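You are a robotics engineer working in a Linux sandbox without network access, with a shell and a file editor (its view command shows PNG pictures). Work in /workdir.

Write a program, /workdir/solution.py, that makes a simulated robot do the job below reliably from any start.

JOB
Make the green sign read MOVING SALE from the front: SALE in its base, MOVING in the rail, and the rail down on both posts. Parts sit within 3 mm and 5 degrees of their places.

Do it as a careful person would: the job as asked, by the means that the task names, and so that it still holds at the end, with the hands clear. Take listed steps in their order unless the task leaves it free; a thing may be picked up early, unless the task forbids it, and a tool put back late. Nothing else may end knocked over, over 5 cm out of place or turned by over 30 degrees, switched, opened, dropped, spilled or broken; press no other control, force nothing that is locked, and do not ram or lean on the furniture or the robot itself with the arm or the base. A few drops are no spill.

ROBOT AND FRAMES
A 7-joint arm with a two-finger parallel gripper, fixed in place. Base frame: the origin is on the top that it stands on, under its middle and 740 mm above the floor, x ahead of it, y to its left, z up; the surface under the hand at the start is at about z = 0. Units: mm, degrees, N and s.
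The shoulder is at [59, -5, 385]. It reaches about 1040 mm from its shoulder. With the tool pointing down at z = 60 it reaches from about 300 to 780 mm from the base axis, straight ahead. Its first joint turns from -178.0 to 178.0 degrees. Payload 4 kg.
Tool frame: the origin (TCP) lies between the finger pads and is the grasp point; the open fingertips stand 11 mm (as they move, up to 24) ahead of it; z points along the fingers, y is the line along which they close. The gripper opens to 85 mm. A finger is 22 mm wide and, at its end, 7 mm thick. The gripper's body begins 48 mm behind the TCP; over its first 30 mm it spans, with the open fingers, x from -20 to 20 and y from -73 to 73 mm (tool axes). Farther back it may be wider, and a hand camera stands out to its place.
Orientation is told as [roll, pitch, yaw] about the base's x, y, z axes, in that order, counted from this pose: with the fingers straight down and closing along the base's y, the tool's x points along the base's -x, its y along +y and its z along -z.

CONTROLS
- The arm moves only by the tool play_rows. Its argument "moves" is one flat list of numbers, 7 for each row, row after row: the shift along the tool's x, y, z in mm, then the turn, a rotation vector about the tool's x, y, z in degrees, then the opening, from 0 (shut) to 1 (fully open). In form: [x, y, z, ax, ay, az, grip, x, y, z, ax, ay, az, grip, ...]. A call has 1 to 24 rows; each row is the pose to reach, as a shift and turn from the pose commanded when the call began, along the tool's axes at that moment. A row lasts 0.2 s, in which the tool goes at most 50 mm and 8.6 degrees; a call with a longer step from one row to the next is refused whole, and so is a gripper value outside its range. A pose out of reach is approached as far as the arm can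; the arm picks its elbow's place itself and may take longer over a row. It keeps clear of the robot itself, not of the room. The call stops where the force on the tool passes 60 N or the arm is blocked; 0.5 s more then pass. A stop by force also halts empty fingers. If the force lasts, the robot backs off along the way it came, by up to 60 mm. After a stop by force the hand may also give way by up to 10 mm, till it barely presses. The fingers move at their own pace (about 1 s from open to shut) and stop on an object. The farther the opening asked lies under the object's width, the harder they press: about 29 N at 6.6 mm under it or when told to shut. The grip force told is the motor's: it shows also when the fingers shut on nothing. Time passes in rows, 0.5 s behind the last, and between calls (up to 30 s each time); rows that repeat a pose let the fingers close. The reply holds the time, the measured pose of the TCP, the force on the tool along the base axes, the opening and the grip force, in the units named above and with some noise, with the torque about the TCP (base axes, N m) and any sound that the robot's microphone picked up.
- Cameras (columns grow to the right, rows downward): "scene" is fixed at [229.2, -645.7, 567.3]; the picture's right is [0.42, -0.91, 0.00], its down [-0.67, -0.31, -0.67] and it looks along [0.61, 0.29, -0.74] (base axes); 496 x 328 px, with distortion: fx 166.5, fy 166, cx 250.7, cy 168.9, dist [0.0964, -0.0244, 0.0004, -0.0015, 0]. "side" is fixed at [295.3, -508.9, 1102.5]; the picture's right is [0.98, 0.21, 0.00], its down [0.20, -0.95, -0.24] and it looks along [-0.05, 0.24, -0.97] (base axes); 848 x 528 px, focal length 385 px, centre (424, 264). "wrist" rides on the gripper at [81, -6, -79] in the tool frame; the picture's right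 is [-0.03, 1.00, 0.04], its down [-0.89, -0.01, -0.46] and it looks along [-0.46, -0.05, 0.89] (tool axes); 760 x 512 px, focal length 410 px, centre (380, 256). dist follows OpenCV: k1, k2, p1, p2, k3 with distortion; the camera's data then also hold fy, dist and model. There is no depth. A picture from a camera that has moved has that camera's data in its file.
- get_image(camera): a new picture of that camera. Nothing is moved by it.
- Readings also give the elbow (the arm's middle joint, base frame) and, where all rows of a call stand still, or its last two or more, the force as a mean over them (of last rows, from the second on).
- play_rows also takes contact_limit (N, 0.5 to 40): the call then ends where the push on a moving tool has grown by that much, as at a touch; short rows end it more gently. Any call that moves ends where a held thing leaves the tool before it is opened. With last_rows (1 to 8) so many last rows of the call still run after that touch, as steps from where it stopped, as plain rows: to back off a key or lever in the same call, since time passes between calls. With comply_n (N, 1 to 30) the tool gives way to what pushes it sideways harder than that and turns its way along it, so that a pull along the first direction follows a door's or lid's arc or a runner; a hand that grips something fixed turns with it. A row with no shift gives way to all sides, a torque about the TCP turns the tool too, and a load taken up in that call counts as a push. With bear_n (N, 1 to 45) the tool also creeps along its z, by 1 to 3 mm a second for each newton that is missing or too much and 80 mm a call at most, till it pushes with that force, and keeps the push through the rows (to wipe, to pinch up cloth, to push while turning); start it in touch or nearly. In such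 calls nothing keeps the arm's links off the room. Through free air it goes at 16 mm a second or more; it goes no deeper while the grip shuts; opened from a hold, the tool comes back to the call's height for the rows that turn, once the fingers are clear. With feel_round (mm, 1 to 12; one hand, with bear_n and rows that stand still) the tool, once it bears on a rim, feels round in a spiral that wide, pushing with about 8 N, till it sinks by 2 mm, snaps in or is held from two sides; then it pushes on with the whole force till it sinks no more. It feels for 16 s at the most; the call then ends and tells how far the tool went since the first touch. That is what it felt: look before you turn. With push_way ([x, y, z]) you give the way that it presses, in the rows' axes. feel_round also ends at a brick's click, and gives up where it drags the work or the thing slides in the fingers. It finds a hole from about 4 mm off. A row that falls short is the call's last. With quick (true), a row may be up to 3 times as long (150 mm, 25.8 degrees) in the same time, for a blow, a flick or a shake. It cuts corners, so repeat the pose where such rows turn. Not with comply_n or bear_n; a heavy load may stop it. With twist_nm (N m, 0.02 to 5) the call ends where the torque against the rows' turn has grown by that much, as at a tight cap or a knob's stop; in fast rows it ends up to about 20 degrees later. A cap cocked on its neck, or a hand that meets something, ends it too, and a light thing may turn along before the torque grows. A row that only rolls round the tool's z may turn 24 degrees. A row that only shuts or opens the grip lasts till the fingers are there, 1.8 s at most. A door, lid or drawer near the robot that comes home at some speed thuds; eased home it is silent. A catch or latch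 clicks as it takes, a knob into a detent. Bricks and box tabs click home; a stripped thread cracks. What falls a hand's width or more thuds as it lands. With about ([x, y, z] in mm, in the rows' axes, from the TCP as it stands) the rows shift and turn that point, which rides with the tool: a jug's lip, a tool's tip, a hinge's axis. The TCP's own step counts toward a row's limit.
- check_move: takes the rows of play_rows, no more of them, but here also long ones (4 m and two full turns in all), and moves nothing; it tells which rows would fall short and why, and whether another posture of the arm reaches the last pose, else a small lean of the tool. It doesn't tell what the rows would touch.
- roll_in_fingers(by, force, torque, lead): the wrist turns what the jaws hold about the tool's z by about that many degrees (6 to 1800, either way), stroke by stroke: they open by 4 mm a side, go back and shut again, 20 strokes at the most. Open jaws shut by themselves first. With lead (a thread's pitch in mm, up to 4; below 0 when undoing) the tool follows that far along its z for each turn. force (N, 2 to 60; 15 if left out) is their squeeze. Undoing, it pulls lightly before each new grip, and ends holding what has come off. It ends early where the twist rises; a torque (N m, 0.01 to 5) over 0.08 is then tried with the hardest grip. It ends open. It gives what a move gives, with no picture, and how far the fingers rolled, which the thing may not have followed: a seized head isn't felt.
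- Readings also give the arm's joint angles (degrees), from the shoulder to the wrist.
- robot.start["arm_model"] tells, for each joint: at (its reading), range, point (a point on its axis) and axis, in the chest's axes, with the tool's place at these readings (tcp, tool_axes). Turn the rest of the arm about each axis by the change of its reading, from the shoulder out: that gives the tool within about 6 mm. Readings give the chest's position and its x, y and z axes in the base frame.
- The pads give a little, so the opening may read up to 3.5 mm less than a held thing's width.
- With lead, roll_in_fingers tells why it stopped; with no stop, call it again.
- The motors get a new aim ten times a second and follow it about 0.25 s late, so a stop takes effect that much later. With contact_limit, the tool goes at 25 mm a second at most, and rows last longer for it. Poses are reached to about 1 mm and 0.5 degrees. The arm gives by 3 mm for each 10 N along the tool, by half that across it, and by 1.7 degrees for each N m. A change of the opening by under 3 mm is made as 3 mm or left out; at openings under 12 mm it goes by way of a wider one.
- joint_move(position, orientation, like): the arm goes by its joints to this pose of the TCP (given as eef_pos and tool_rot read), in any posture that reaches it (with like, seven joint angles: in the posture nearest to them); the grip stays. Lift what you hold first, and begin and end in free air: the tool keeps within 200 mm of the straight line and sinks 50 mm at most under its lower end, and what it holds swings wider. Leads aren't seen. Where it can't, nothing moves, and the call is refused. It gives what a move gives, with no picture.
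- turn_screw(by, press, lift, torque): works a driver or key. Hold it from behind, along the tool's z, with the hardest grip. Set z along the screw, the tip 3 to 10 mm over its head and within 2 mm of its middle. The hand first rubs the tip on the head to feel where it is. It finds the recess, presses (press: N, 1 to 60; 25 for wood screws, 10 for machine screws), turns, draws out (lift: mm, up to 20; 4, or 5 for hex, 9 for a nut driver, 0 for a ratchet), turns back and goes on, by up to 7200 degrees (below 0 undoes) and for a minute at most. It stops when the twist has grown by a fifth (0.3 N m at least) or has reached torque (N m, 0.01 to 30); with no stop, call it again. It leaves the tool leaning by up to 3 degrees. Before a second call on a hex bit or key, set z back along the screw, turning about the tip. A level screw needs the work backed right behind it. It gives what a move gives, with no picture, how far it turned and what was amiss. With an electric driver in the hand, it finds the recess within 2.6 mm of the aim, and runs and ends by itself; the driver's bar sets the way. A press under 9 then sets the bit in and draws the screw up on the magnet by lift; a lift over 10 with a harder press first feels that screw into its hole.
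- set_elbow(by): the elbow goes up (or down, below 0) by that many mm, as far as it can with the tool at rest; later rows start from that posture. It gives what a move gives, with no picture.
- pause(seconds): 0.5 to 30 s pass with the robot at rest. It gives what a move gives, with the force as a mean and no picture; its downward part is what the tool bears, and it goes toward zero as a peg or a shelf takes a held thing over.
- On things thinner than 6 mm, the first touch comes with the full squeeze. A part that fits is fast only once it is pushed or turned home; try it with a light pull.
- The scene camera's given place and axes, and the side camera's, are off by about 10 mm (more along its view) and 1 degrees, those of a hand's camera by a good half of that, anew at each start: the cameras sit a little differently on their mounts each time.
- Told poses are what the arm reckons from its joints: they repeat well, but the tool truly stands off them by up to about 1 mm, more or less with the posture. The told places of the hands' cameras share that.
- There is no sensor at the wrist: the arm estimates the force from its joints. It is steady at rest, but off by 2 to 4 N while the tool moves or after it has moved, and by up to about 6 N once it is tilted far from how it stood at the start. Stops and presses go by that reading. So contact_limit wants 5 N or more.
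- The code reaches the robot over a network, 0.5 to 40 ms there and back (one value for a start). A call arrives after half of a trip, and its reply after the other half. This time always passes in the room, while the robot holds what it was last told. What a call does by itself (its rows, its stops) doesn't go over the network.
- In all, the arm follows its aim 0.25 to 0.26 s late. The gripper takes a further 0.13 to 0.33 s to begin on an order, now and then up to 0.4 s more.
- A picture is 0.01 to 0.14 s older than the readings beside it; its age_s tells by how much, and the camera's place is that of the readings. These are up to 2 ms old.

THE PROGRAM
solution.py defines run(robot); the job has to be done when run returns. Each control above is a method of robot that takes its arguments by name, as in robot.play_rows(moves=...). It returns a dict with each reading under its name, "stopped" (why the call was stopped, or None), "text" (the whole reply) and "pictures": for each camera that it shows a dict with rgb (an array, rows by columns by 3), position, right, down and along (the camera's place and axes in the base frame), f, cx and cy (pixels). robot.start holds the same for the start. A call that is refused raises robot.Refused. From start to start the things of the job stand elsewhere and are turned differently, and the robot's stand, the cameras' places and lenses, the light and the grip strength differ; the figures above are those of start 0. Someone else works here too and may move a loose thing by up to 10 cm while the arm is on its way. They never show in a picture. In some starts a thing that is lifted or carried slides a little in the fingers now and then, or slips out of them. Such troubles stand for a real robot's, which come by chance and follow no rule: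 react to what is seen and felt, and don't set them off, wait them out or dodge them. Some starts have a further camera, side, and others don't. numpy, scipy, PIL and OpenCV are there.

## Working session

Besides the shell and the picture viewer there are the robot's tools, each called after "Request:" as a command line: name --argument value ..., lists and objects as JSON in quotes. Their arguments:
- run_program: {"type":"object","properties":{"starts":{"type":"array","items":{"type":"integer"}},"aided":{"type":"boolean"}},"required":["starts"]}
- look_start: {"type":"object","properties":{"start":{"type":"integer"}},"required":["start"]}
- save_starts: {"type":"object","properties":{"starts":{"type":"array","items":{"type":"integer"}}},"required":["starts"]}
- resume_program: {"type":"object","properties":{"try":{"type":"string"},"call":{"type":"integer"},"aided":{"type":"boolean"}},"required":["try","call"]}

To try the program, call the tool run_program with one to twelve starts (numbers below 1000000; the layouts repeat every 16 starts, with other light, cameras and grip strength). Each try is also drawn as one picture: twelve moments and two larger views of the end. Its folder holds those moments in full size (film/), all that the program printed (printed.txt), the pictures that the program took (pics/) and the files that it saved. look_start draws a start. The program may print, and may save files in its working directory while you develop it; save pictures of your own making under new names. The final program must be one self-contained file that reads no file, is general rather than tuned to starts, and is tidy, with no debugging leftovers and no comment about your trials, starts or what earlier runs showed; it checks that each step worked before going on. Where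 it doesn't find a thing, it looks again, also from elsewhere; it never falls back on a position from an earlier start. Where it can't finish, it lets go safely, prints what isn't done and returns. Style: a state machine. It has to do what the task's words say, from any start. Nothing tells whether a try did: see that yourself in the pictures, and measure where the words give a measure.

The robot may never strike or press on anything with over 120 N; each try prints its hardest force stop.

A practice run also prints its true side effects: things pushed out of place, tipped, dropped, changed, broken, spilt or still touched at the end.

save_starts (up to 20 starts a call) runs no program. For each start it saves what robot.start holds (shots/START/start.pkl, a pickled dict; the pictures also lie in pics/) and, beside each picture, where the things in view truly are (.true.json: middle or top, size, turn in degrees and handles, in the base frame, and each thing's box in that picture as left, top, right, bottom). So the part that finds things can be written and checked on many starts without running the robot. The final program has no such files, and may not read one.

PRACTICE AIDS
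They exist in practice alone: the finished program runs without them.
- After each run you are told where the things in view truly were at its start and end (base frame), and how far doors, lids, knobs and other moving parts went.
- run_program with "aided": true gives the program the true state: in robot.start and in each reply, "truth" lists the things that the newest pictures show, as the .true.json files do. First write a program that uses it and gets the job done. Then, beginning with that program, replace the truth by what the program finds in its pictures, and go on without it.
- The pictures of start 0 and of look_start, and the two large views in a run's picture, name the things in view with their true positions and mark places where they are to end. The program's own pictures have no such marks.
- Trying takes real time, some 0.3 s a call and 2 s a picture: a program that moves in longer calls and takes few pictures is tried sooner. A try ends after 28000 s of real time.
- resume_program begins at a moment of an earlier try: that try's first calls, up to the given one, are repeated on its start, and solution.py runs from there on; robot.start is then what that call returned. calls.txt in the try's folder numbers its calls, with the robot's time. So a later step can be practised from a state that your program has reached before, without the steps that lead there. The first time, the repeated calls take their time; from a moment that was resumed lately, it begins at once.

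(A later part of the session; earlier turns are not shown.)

View /workdir/m_scene.png

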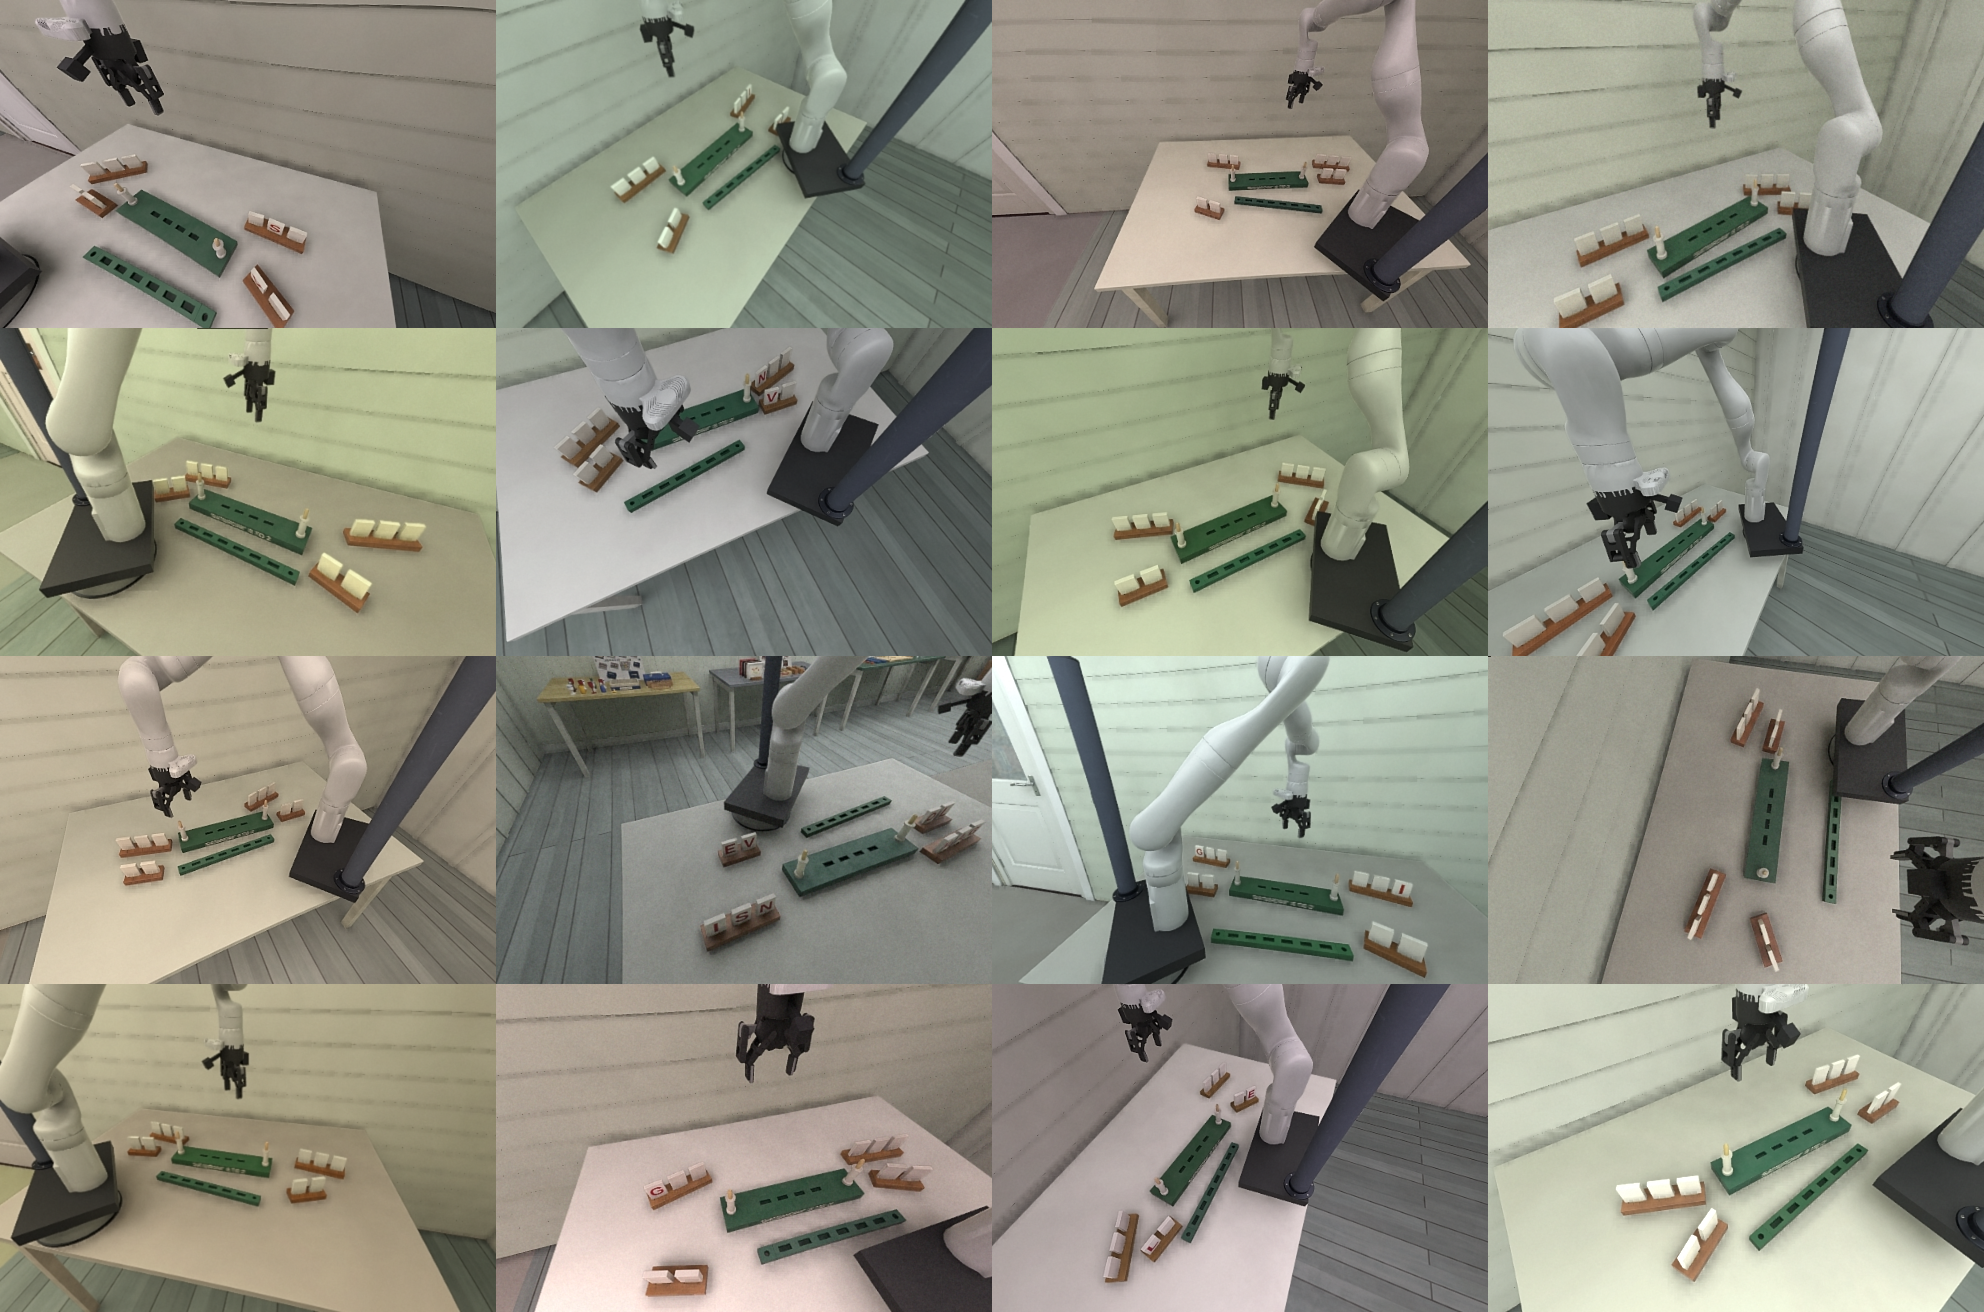

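View /workdir/m_side.png

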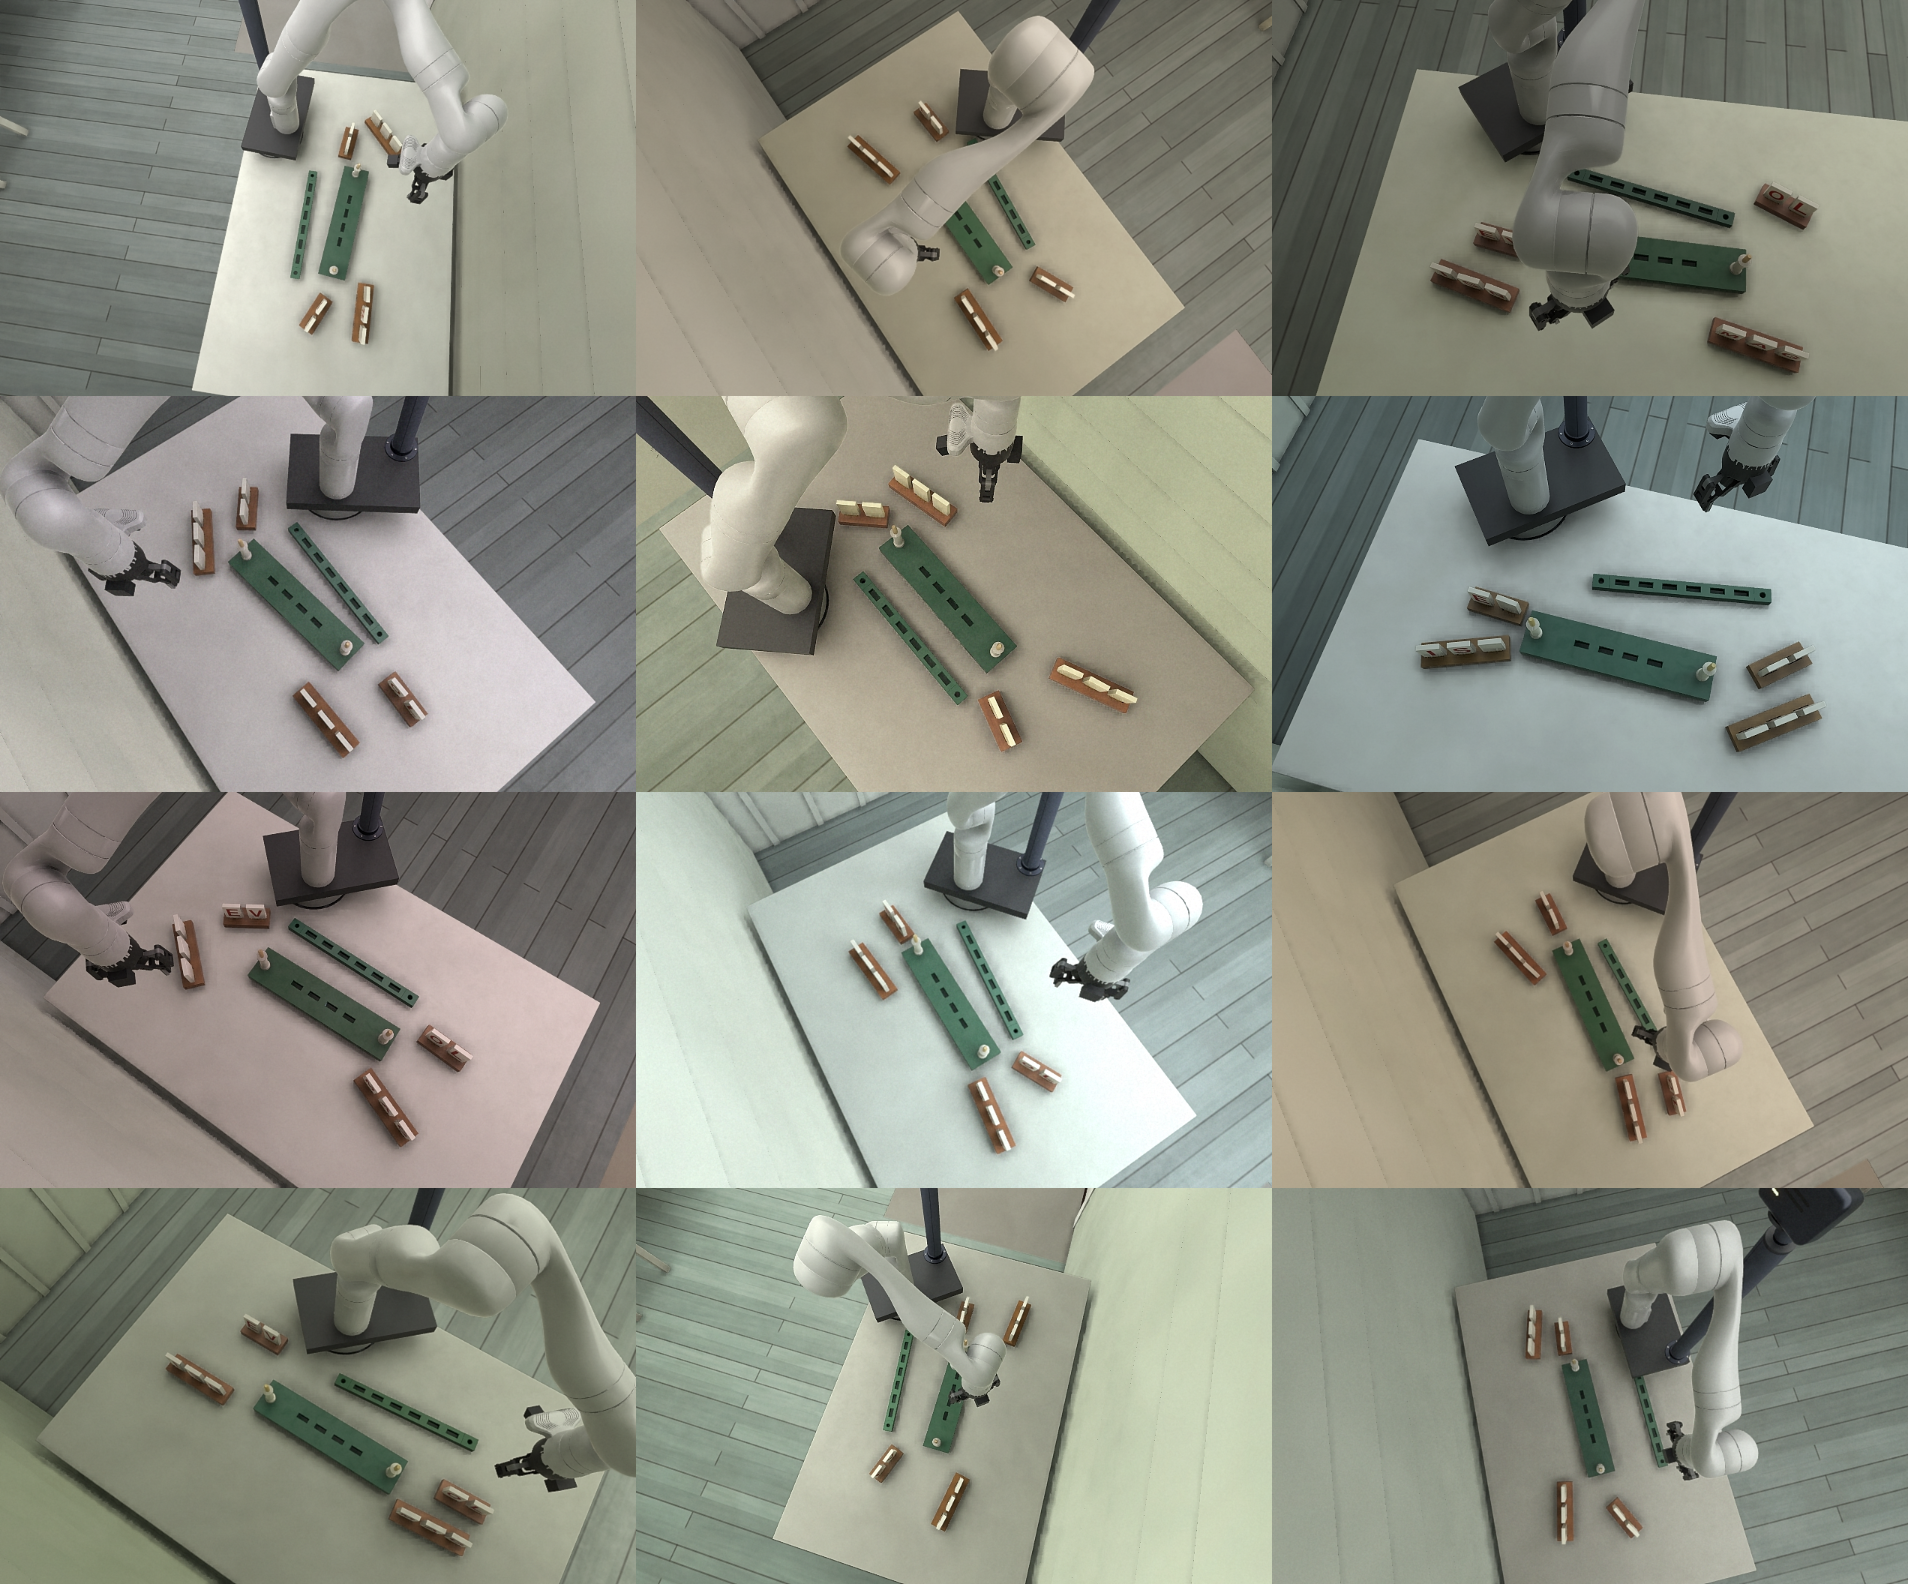

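```bash
cd /workdir; python3 - <<'E'
import cv2,numpy as np
ims=[cv2.imread(f'/workdir/shots/{s}/pics/000_wrist.png') for s in (3,5,7,10,15,19)]
cv2.imwrite(f'/workdir/m_wrist.png',np.vstack([np.hstack(ims[i:i+2]) for i in range(0,len(ims),2)]))
E
```

```text
(no output)
```

View /workdir/m_wrist.png

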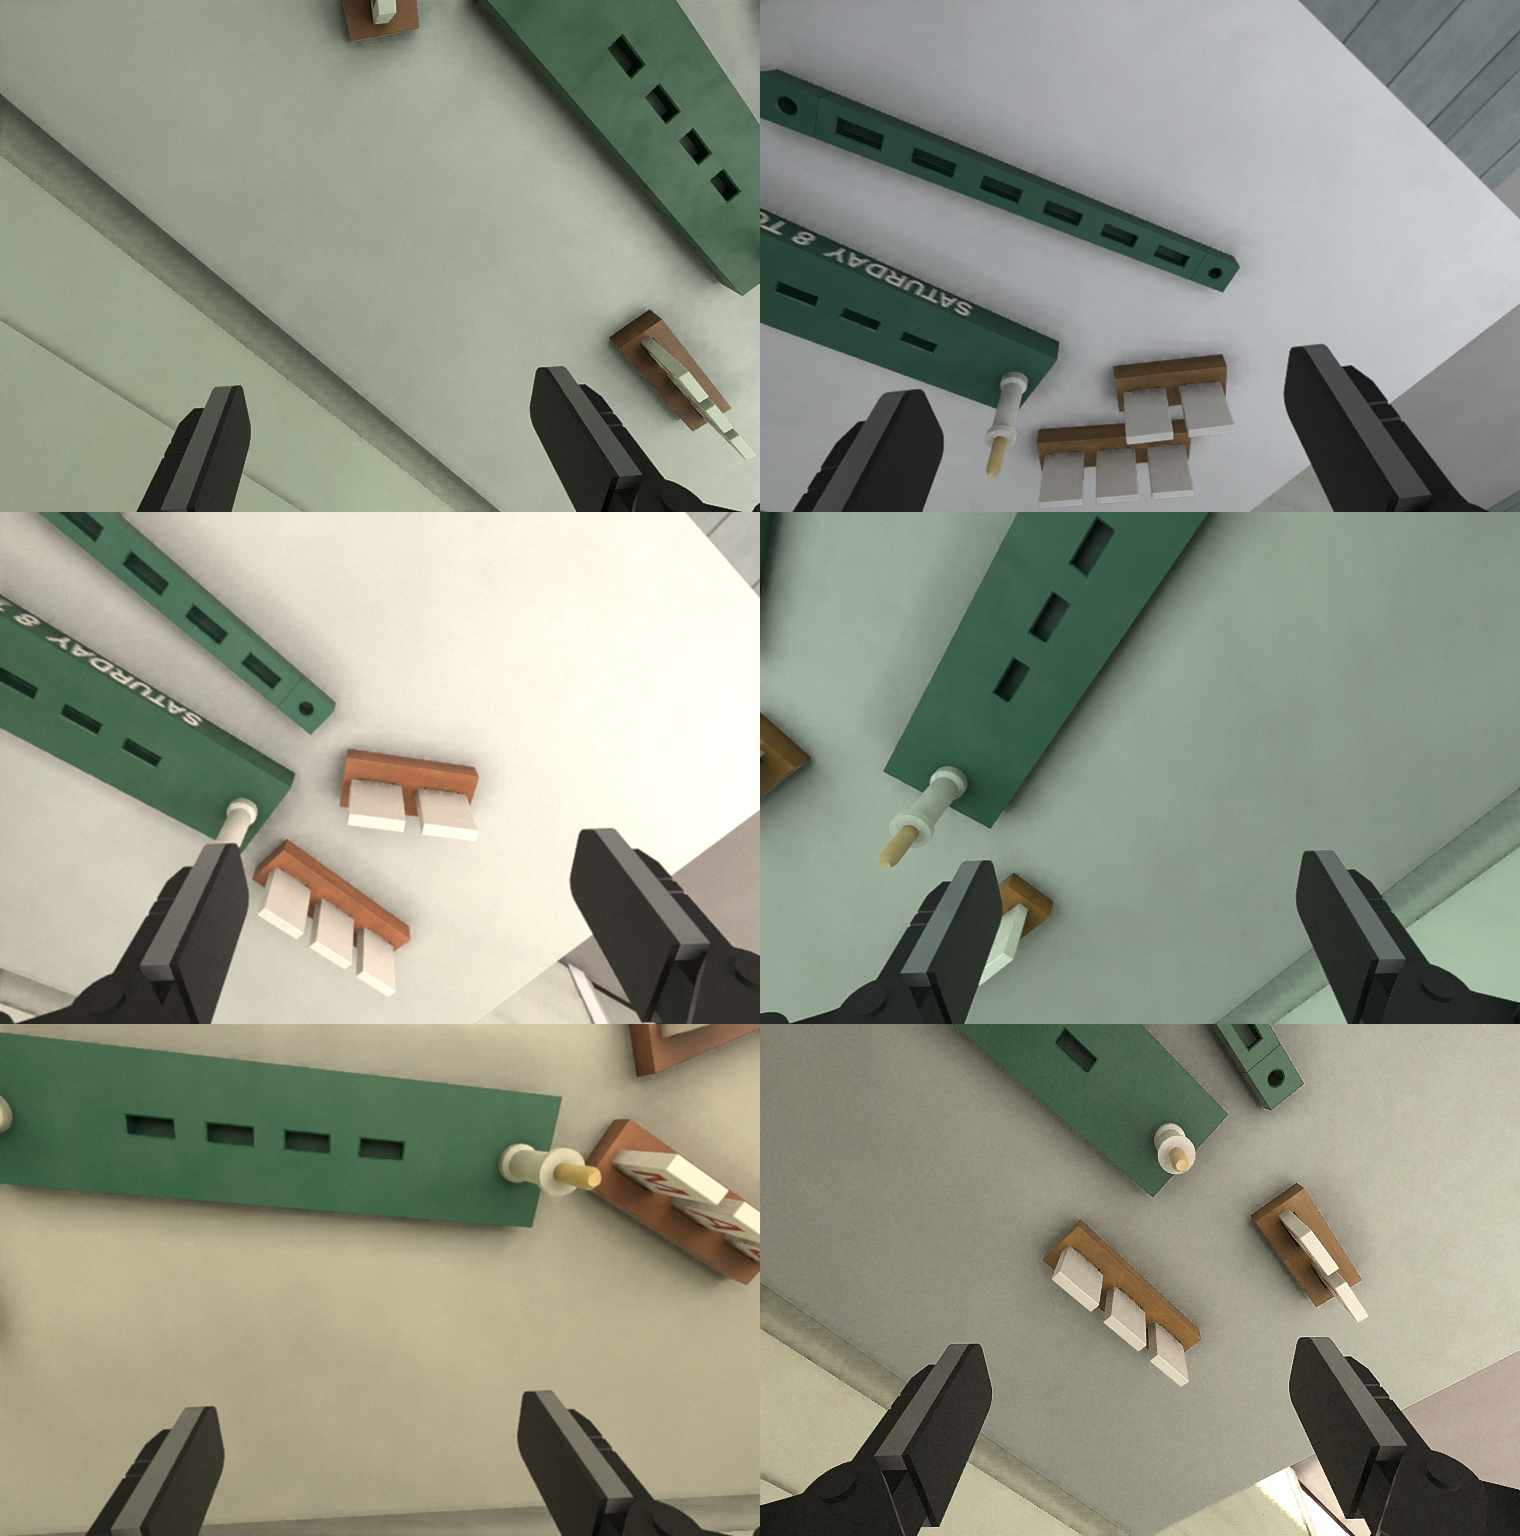

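```bash
mkdir -p /workdir/dev; cd /workdir; cat > dev/lib0.py <<'E'
import numpy as np, cv2, pickle, time
from scipy.spatial.transform import Rotation as Rot
from scipy.optimize import least_squares
np.set_printoptions(precision=2, suppress=True, linewidth=160)
DOWN = np.diag([-1.0, 1.0, -1.0])
def rot(axis, deg):
    a=np.asarray(axis,float); return Rot.from_rotvec(a/np.linalg.norm(a)*np.radians(deg)).as_matrix()
def rz(d): return rot([0,0,1],d)
def pose_of(r): return np.array(r['eef_pos'],float), Rot.from_euler('xyz',r['tool_rot'],degrees=True).as_matrix()@DOWN
class Kin:
    def __init__(s,st):
        m=st['arm_model']; C=np.array(st['chest axes']).T; c=np.array(st['chest position'])
        s.at=np.array(m['at']); s.rng=np.array(m['range']); s.pt=np.array(m['point'])@C.T+c; s.ax=np.array(m['axis'])@C.T
        s.tcp=C@np.array(m['tcp'])+c; s.R=C@np.array(m['tool_axes']).T
    def fk(s,q):
        R=np.eye(3); t=np.zeros(3); P=[];A=[]
        for i in range(7):
            P.append(R@s.pt[i]+t); A.append(R@s.ax[i])
            Ri=cv2.Rodrigues(s.ax[i]*np.radians(q[i]-s.at[i]))[0]
            t=t+R@(s.pt[i]-Ri@s.pt[i]); R=R@Ri
        return R@s.tcp+t,R@s.R,np.array(P),np.array(A)
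    def ik(s,p,R):
        w=p-310*R[:,2]; az=np.degrees(np.arctan2(w[1],w[0]-60))
        best=None
        for q7 in (-120,0,120):
            q=np.array([az,30,0,90,0,60,q7],float)
            for it in range(60):
                pp,RR,P,A=s.fk(q)
                e=np.r_[(p-pp)/300,cv2.Rodrigues(R@RR.T)[0].ravel()]
                if np.abs(e).max()<1e-4: break
                J=np.vstack([np.cross(A,pp-P).T/300,A.T]); W=np.array([1,1,.1,1,1,1,1])
                J=J*W; d=W*(J.T@np.linalg.solve(J@J.T+1e-3*np.eye(6),e))
                d=np.degrees(d); d*=min(1,25/np.abs(d).max())
                q=np.clip(q+d,s.rng[:,0]+2,s.rng[:,1]-2)
            else: continue
            if best is None or abs(q[2])<abs(best[2]): best=q
        return best
class Arm:
    def __init__(s,robot):
        s.r=robot; s.last=robot.start; s.p,s.R=pose_of(robot.start); s.g=1.0; s.kin=Kin(robot.start); s.log=[]
    def jm(s,p,R):
        p=np.array(p,float); q=s.kin.ik(p,R)
        if q is None: print('no ik',p); return None
        e=Rot.from_matrix(R@DOWN).as_euler('xyz',degrees=True)
        try: s.last=s.r.joint_move(position=p.tolist(),orientation=e.tolist(),like=q.tolist())
        except s.r.Refused as x: print('refused',x); return None
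        s.p,s.R=p,R; return s.last
    def go(s,p=None,R=None,g=None,step=40,hold=0,**kw):
        p=s.p if p is None else np.array(p,float); R=s.R if R is None else R; s.g=s.g if g is None else g
        d=s.R.T@(p-s.p); w=np.degrees(Rot.from_matrix(s.R.T@R).as_rotvec())
        n=int(max(1,np.ceil(np.linalg.norm(d)/step),np.ceil(np.linalg.norm(w)/8)))
        rows=[np.r_[d*k/n,w*k/n,s.g] for k in list(range(1,n+1))+[n]*hold]
        s.last=s.r.play_rows(moves=np.ravel(rows).tolist(),**kw); s.p,s.R=p,R
        if s.last['stopped']: s.p,s.R=pose_of(s.last)
        return s.last
    def snap(s,tag,cam='wrist'):
        r=s.r.get_image(camera=cam); r=dict(r); r['tag']=tag; s.log.append(r); return r
    def save(s): pickle.dump(s.log,open('log.pkl','wb'))
def show(tag,r):
    if r: print(tag,{k:v for k,v in r.items() if k in('time_s','eef_pos','tool_rot','force','finger_gap','grip_force','joint angles','stopped')})
E
cat > dev/e1.py <<'E'
def run(robot):
    a=Arm(robot); T=robot.start['truth']
    print(T if not isinstance(T,list) else T[:3])
    print([m for m in dir(robot) if not m.startswith('_')])
    t=time.time(); r=a.jm([400,-312,250],rz(180)); print(time.time()-t, r.keys(), list(r['pictures'])); print(r['text'])
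    t=time.time(); r=a.snap('a'); print(time.time()-t,r.keys()); print(r['text'])
    t=time.time(); r=a.go([400,-312,150]); print(time.time()-t,r.keys(), list(r['pictures'])); print(r['text'])
    a.snap('b')
    show('c',a.go([330,-312,70])); a.snap('c')
    show('d',a.go([200,-349,70])); a.snap('d')
    show('d',a.go([200,-520,70])); a.snap('e')
    a.go([200,-520,220])
    show('f',a.jm([520,-600,220],rz(180))); a.go([520,-600,120]); a.snap('f')
    a.go([520,-600,220])
    show('g',a.jm([323,-627,220],rz(-116))); a.go([323,-627,130],g=0.4,hold=4); a.snap('g')
    show('h',a.go([323,-627,80])); a.snap('h')
    show('i',a.go(g=0)); a.snap('i')
    show('j',a.go([323,-627,200],step=20)); a.snap('j')
    a.go([323,-627,300])
    for y in (-65,-110):
        show('k',a.jm([310,-610,470],rz(y))); a.snap('k','scene')
    a.save()
E
cat dev/lib0.py dev/e1.py > solution.py
```

```text
(no output)
```

Request:
run_program --starts '[0]' --aided true

```text
start 0: the program crashed; ended at 0 s after 0 calls; force stops 0; side effects: none; picture: runs/003_start0/film.png
truly, at the start (base frame, mm): sign rail middle [200.0, -349.0, 11.0], turned -87.0 degrees; letter tile middle [472.0, -620.0, 46.0], turned -89.0 degrees; letter tile middle [442.0, 70.0, 46.0], turned 134.0 degrees; letter tile middle [308.0, 41.0, 46.0], turned 87.0 degrees; letter tile middle [298.0, -687.0, 46.0], turned 67.0 degrees; letter tile middle [487.0, 23.0, 46.0], turned 134.0 degrees; letter tile middle [304.0, -24.0, 46.0], turned 87.0 degrees; letter tile middle [323.0, -627.0, 46.0], turned -116.0 degrees; letter tile middle [476.0, -685.0, 46.0], turned 93.0 degrees; letter tile middle [469.0, -554.0, 46.0], turned 97.0 degrees; letter tile middle [397.0, 117.0, 46.0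], turned 134.0 degrees; sign base middle [348.0, -312.0, 69.0], turned -92.0 degrees
truly, at the end (base frame, mm): sign rail middle [200.0, -349.0, 11.0], turned -87.0 degrees; letter tile middle [472.0, -620.0, 46.0], turned -89.0 degrees; letter tile middle [442.0, 70.0, 46.0], turned 134.0 degrees; letter tile middle [308.0, 41.0, 46.0], turned 87.0 degrees; letter tile middle [298.0, -687.0, 46.0], turned 67.0 degrees; letter tile middle [487.0, 23.0, 46.0], turned 134.0 degrees; letter tile middle [304.0, -24.0, 46.0], turned 87.0 degrees; letter tile middle [323.0, -627.0, 46.0], turned -116.0 degrees; letter tile middle [476.0, -685.0, 46.0], turned 93.0 degrees; letter tile middle [469.0, -554.0, 46.0], turned 97.0 degrees; letter tile middle [397.0, 117.0, 46.0], turned 134.0 degrees; sign base middle [348.0, -312.0, 69.0], turned -92.0 degrees
[{'name': 'sign rail', 'centre': [200.0, -349.0, 11.0], 'size': [416.0, 34.0, 22.0], 'yaw': -87.0, 'tilt': 0, 'foot_top_z': [0.0, 22.0]}, {'name': 'letter tile', 'centre': [472.0, -620.0, 46.0], 'size': [50.0, 12.0, 73.0], 'yaw': -89.0, 'tilt': 0, 'foot_top_z': [10.0, 83.0]}, {'name': 'letter tile', 'centre': [442.0, 70.0, 46.0], 'size': [50.0, 12.0, 73.0], 'yaw': 134.0, 'tilt': 0, 'foot_top_z': [10.0, 83.0]}]
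['Refused', 'start']
no ik [ 400. -312.  250.]
Traceback (most recent call last):
  File "solution.py", line 65, in run
    t=time.time(); r=a.jm([400,-312,250],rz(180)); print(time.time()-t, r.keys(), list(r['pictures'])); print(r['text'])
                                                                        ^^^^^^
AttributeError: 'NoneType' object has no attribute 'keys'
```

```bash
cd /workdir; cat > /tmp/t.py <<'E'
exec(open('dev/lib0.py').read())
st=pickle.load(open('shots/0/start.pkl','rb')); k=Kin(st)
for s in range(1,8):
    d=pickle.load(open(f'shots/{s}/start.pkl','rb'))
    p,R,P,A=k.fk(d['joint angles']); print(p,d['eef_pos'],Rot.from_matrix(R@DOWN).as_euler('xyz',degrees=True))
p,R,P,A=k.fk([0,30,0,90,0,60,0]); print(p,Rot.from_matrix(R@DOWN).as_euler('xyz',degrees=True));print(P,A)
p,R,P,A=k.fk([0,0,0,0,0,0,0]); print(p,R);print(P,A)
print(k.ik(np.array([400,-312,250.]),rz(180)@DOWN))
E
python3 /tmp/t.py
```

```text
[ 498.87 -214.23  349.98] [499.1, -214.5, 350.3] [0.01 0.08 0.  ]
[ 514.1  -175.68  348.56] [514.1, -175.4, 347.9] [ 0.01 -0.02 -0.19]
[ 401.4  -365.8   288.14] [401.4, -365.9, 288.3] [0.01 0.   0.06]
[480.34 227.32 292.98] [480.4, 227.3, 292.8] [-0.01 -0.03 -0.  ]
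[327.88 310.08 300.41] [327.9, 309.4, 299.7] [ 0.15 -0.11  0.05]
[ 340.28 -423.98  294.98] [339.9, -424.6, 295.1] [-0.03 -0.09  0.08]
[397.69 365.73 321.56] [397.7, 366.0, 321.5] [ 0.    0.04 -0.07]
[542.7    1.53 282.57] [  0.01  -0.   179.98]
[[ 60.     0.19 256.5 ]
 [ 59.99  -5.18 384.8 ]
 [165.2  -11.6  567.03]
 [270.37  -5.19 749.25]
 [450.83   1.12 645.02]
 [542.63   1.3  592.07]
 [542.65   1.47 424.57]] [[ 0.    0.    1.  ]
 [ 0.    1.    0.  ]
 [-0.5   0.   -0.87]
 [ 0.    1.   -0.  ]
 [-0.87  0.    0.5 ]
 [ 0.    1.   -0.  ]
 [ 0.    0.    1.  ]]
[  59.89    1.69 1429.49] [[-1. -0.  0.]
 [ 0. -1.  0.]
 [ 0.  0.  1.]]
[[  60.      0.19  256.5 ]
 [  59.99   -5.18  384.8 ]
 [  59.99  -11.58  595.22]
 [  59.95   -5.16  805.61]
 [  59.99    1.21 1014.01]
 [  59.95    1.42 1119.99]
 [  59.94    1.61 1287.49]] [[ 0.  0.  1.]
 [ 0.  1.  0.]
 [-0.  0. -1.]
 [ 0.  1. -0.]
 [-0. -0. -1.]
 [ 0.  1. -0.]
 [-0. -0. -1.]]
[-42.88  30.07  -0.22  97.01   0.13  52.92  42.63]
```

```bash
cd /workdir; sed -i -E 's/rz\(([-0-9y]+)\)/rz(\1)@DOWN/g' dev/e1.py; cat dev/lib0.py dev/e1.py > solution.py
```

```text
(no output)
```

Request:
run_program --starts '[0]' --aided true

```text
start 0: the program ran to its end; ended at 34 s after 26 calls; force stops 0; side effects: sign v is still touched; picture: runs/004_start0/film.png
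truly, at the start (base frame, mm): sign rail middle [200.0, -349.0, 11.0], turned -87.0 degrees; letter tile middle [472.0, -620.0, 46.0], turned -89.0 degrees; letter tile middle [442.0, 70.0, 46.0], turned 134.0 degrees; letter tile middle [308.0, 41.0, 46.0], turned 87.0 degrees; letter tile middle [298.0, -687.0, 46.0], turned 67.0 degrees; letter tile middle [487.0, 23.0, 46.0], turned 134.0 degrees; letter tile middle [304.0, -24.0, 46.0], turned 87.0 degrees; letter tile middle [323.0, -627.0, 46.0], turned -116.0 degrees; letter tile middle [476.0, -685.0, 46.0], turned 93.0 degrees; letter tile middle [469.0, -554.0, 46.0], turned 97.0 degrees; letter tile middle [397.0, 117.0, 46.0], turned 134.0 degrees; sign base middle [348.0, -312.0, 69.0], turned -92.0 degrees
truly, at the end (base frame, mm): sign rail middle [200.0, -349.0, 11.0], turned -87.0 degrees; letter tile middle [472.0, -620.0, 46.0], turned -89.0 degrees; letter tile middle [442.0, 70.0, 46.0], turned 134.0 degrees; letter tile middle [308.0, 41.0, 46.0], turned 87.0 degrees; letter tile middle [298.0, -687.0, 46.0], turned 67.0 degrees; letter tile middle [487.0, 23.0, 46.0], turned 134.0 degrees; letter tile middle [304.0, -24.0, 46.0], turned 87.0 degrees; letter tile middle [324.0, -626.0, 267.0], turned -116.0 degrees; letter tile middle [476.0, -685.0, 46.0], turned 93.0 degrees; letter tile middle [469.0, -554.0, 46.0], turned 97.0 degrees; letter tile middle [397.0, 117.0, 46.0], turned 134.0 degrees; tile rack middle [310.0, -657.0, 11.0], turned -112.0 degrees; tile rack middle [472.0, -620.0, 11.0], turned -87.0 degrees; sign base middle [348.0, -312.0, 69.0], turned -92.0 degrees
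xes: [[1.0, 0.0, 0.0], [0.0, 1.0, 0.0], [0.0, 0.0, 1.0]]
0.7726607322692871 dict_keys(['stopped', 'text', 'taken', 'truth', 'pictures', 'tag'])
taken
0.9175190925598145 dict_keys(['stopped', 'text', 'time_s', 'eef_pos', 'tool_rot', 'force', 'wrist_torque', 'finger_gap', 'grip_force', 'joint angles', 'elbow', "joints allow a turn about the tool's z of", 'chest position', 'chest axes', 'truth', 'pictures']) []
time_s: 11.0
eef_pos: [400.3, -312.3, 149.4]
tool_rot: [0.0, 0.0, 179.8]
force: [-0.1, 0.7, 1.0]
wrist_torque: [-0.21, 0.1, -0.1]
finger_gap: 85.2
grip_force: 0.0
joint angles: [-43.3, 39.9, -0.9, 102.4, 0.9, 37.7, 41.7]
elbow: [253.0, -188.8, 708.0]
joints allow a turn about the tool's z of: [270.0, -190.0]
chest position: [0.0, 0.2, 384.8]
chest axes: [[1.0, 0.0, 0.0], [0.0, 1.0, 0.0], [0.0, 0.0, 1.0]]
c {'stopped': None, 'time_s': 12.2, 'eef_pos': [329.5, -311.6, 69.9], 'tool_rot': [0.0, 0.1, 179.8], 'force': [0.9, 1.2, 0.8], 'finger_gap': 85.2, 'grip_force': 0.1, 'joint angles': [-50.4, 46.5, -1.3, 113.7, 2.5, 19.8, 46.9]}
d {'stopped': None, 'time_s': 13.7, 'eef_pos': [199.5, -348.7, 69.7], 'tool_rot': [0.0, 0.1, 179.8], 'force': [1.6, 0.2, 0.2], 'finger_gap': 85.2, 'grip_force': 0.1, 'joint angles': [-70.9, 44.9, -3.4, 120.5, 9.0, 14.7, 59.6]}
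d {'stopped': None, 'time_s': 15.2, 'eef_pos': [199.8, -520.5, 69.9], 'tool_rot': [-0.2, 0.0, 179.8], 'force': [0.4, 1.8, 1.0], 'finger_gap': 85.2, 'grip_force': 0.1, 'joint angles': [-78.5, 55.4, -5.9, 86.4, 7.5, 38.8, 69.1]}
no ik [ 520. -600.  220.]
g {'stopped': None, 'time_s': 27.0, 'eef_pos': [322.9, -627.2, 220.3], 'tool_rot': [0.1, -0.1, -116.1], 'force': [1.8, 0.9, 0.6], 'finger_gap': 85.2, 'grip_force': 0.1, 'joint angles': [-67.8, 61.6, -1.4, 38.6, 1.3, 79.7, 130.8]}
h {'stopped': None, 'time_s': 29.8, 'eef_pos': [323.1, -627.3, 80.5], 'tool_rot': [0.1, -0.1, -116.1], 'force': [-0.1, 1.2, 1.7], 'finger_gap': 34.0, 'grip_force': 0.1, 'joint angles': [-67.9, 70.4, -1.8, 45.4, 1.8, 64.1, 130.5]}
i {'stopped': None, 'time_s': 31.4, 'eef_pos': [322.8, -626.9, 80.0], 'tool_rot': [0.1, -0.1, -116.1], 'force': [0.4, 1.0, 1.9], 'finger_gap': 12.0, 'grip_force': 28.7, 'joint angles': [-67.9, 70.4, -1.7, 45.4, 1.8, 64.1, 130.5]}
j {'stopped': None, 'time_s': 33.1, 'eef_pos': [322.6, -626.6, 200.2], 'tool_rot': [0.1, -0.1, -116.1], 'force': [1.0, 1.3, 0.0], 'finger_gap': 12.0, 'grip_force': 29.2, 'joint angles': [-68.1, 62.4, -2.4, 40.6, 2.1, 76.9, 130.4]}
no ik [ 310. -610.  470.]
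no ik [ 310. -610.  470.]
```

```bash
cd /workdir; ls runs/004_start0 runs/004_start0/pics runs/004_start0/film; cut -c1-150 runs/004_start0/calls.txt | head -8; cat > dev/mont.py <<'E'
import sys,cv2,numpy as np
out,n,sc=sys.argv[1],int(sys.argv[2]),float(sys.argv[3])
ims=[cv2.imread(f) for f in sys.argv[4:]]
h,w=ims[0].shape[:2]; ims=[cv2.resize(i,(int(w*sc),int(h*sc)),interpolation=cv2.INTER_AREA) for i in ims]
while len(ims)%n: ims.append(ims[0]*0)
cv2.imwrite(out,np.vstack([np.hstack(ims[i:i+n]) for i in range(0,len(ims),n)]))
E
python3 dev/mont.py m.png 2 1 $(ls runs/004_start0/pics/*wrist.png | tail -9 | sed -n '1p;2p;3p;4p;6p;9p')
```

```text
runs/004_start0:
calls.txt
film
film.png
log.pkl
pics
printed.txt
solution.py

runs/004_start0/film:
00_0s.png
01_10s.png
02_10s.png
03_15s.png
04_22s.png
05_29s.png
06_29s.png
07_34s.png
08_34s.png
09_34s.png
10_34s.png
11_34s.png

runs/004_start0/pics:
000_scene.json
000_scene.png
000_side.json
000_side.png
000_wrist.json
000_wrist.png
003_wrist.json
003_wrist.png
005_wrist.json
005_wrist.png
007_wrist.json
007_wrist.png
009_wrist.json
009_wrist.png
012_wrist.json
012_wrist.png
015_wrist.json
015_wrist.png
021_wrist.json
021_wrist.png
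023_wrist.json
023_wrist.png
025_wrist.json
025_wrist.png
027_wrist.json
027_wrist.png
030_scene.json
030_scene.png
031_scene.json
031_scene.png
1 9.9 s joint_move
2 9.9 s get_image
3 11.0 s play_rows
4 11.0 s get_image
5 12.2 s play_rows
6 12.2 s get_image
7 13.7 s play_rows
8 13.7 s get_image
```

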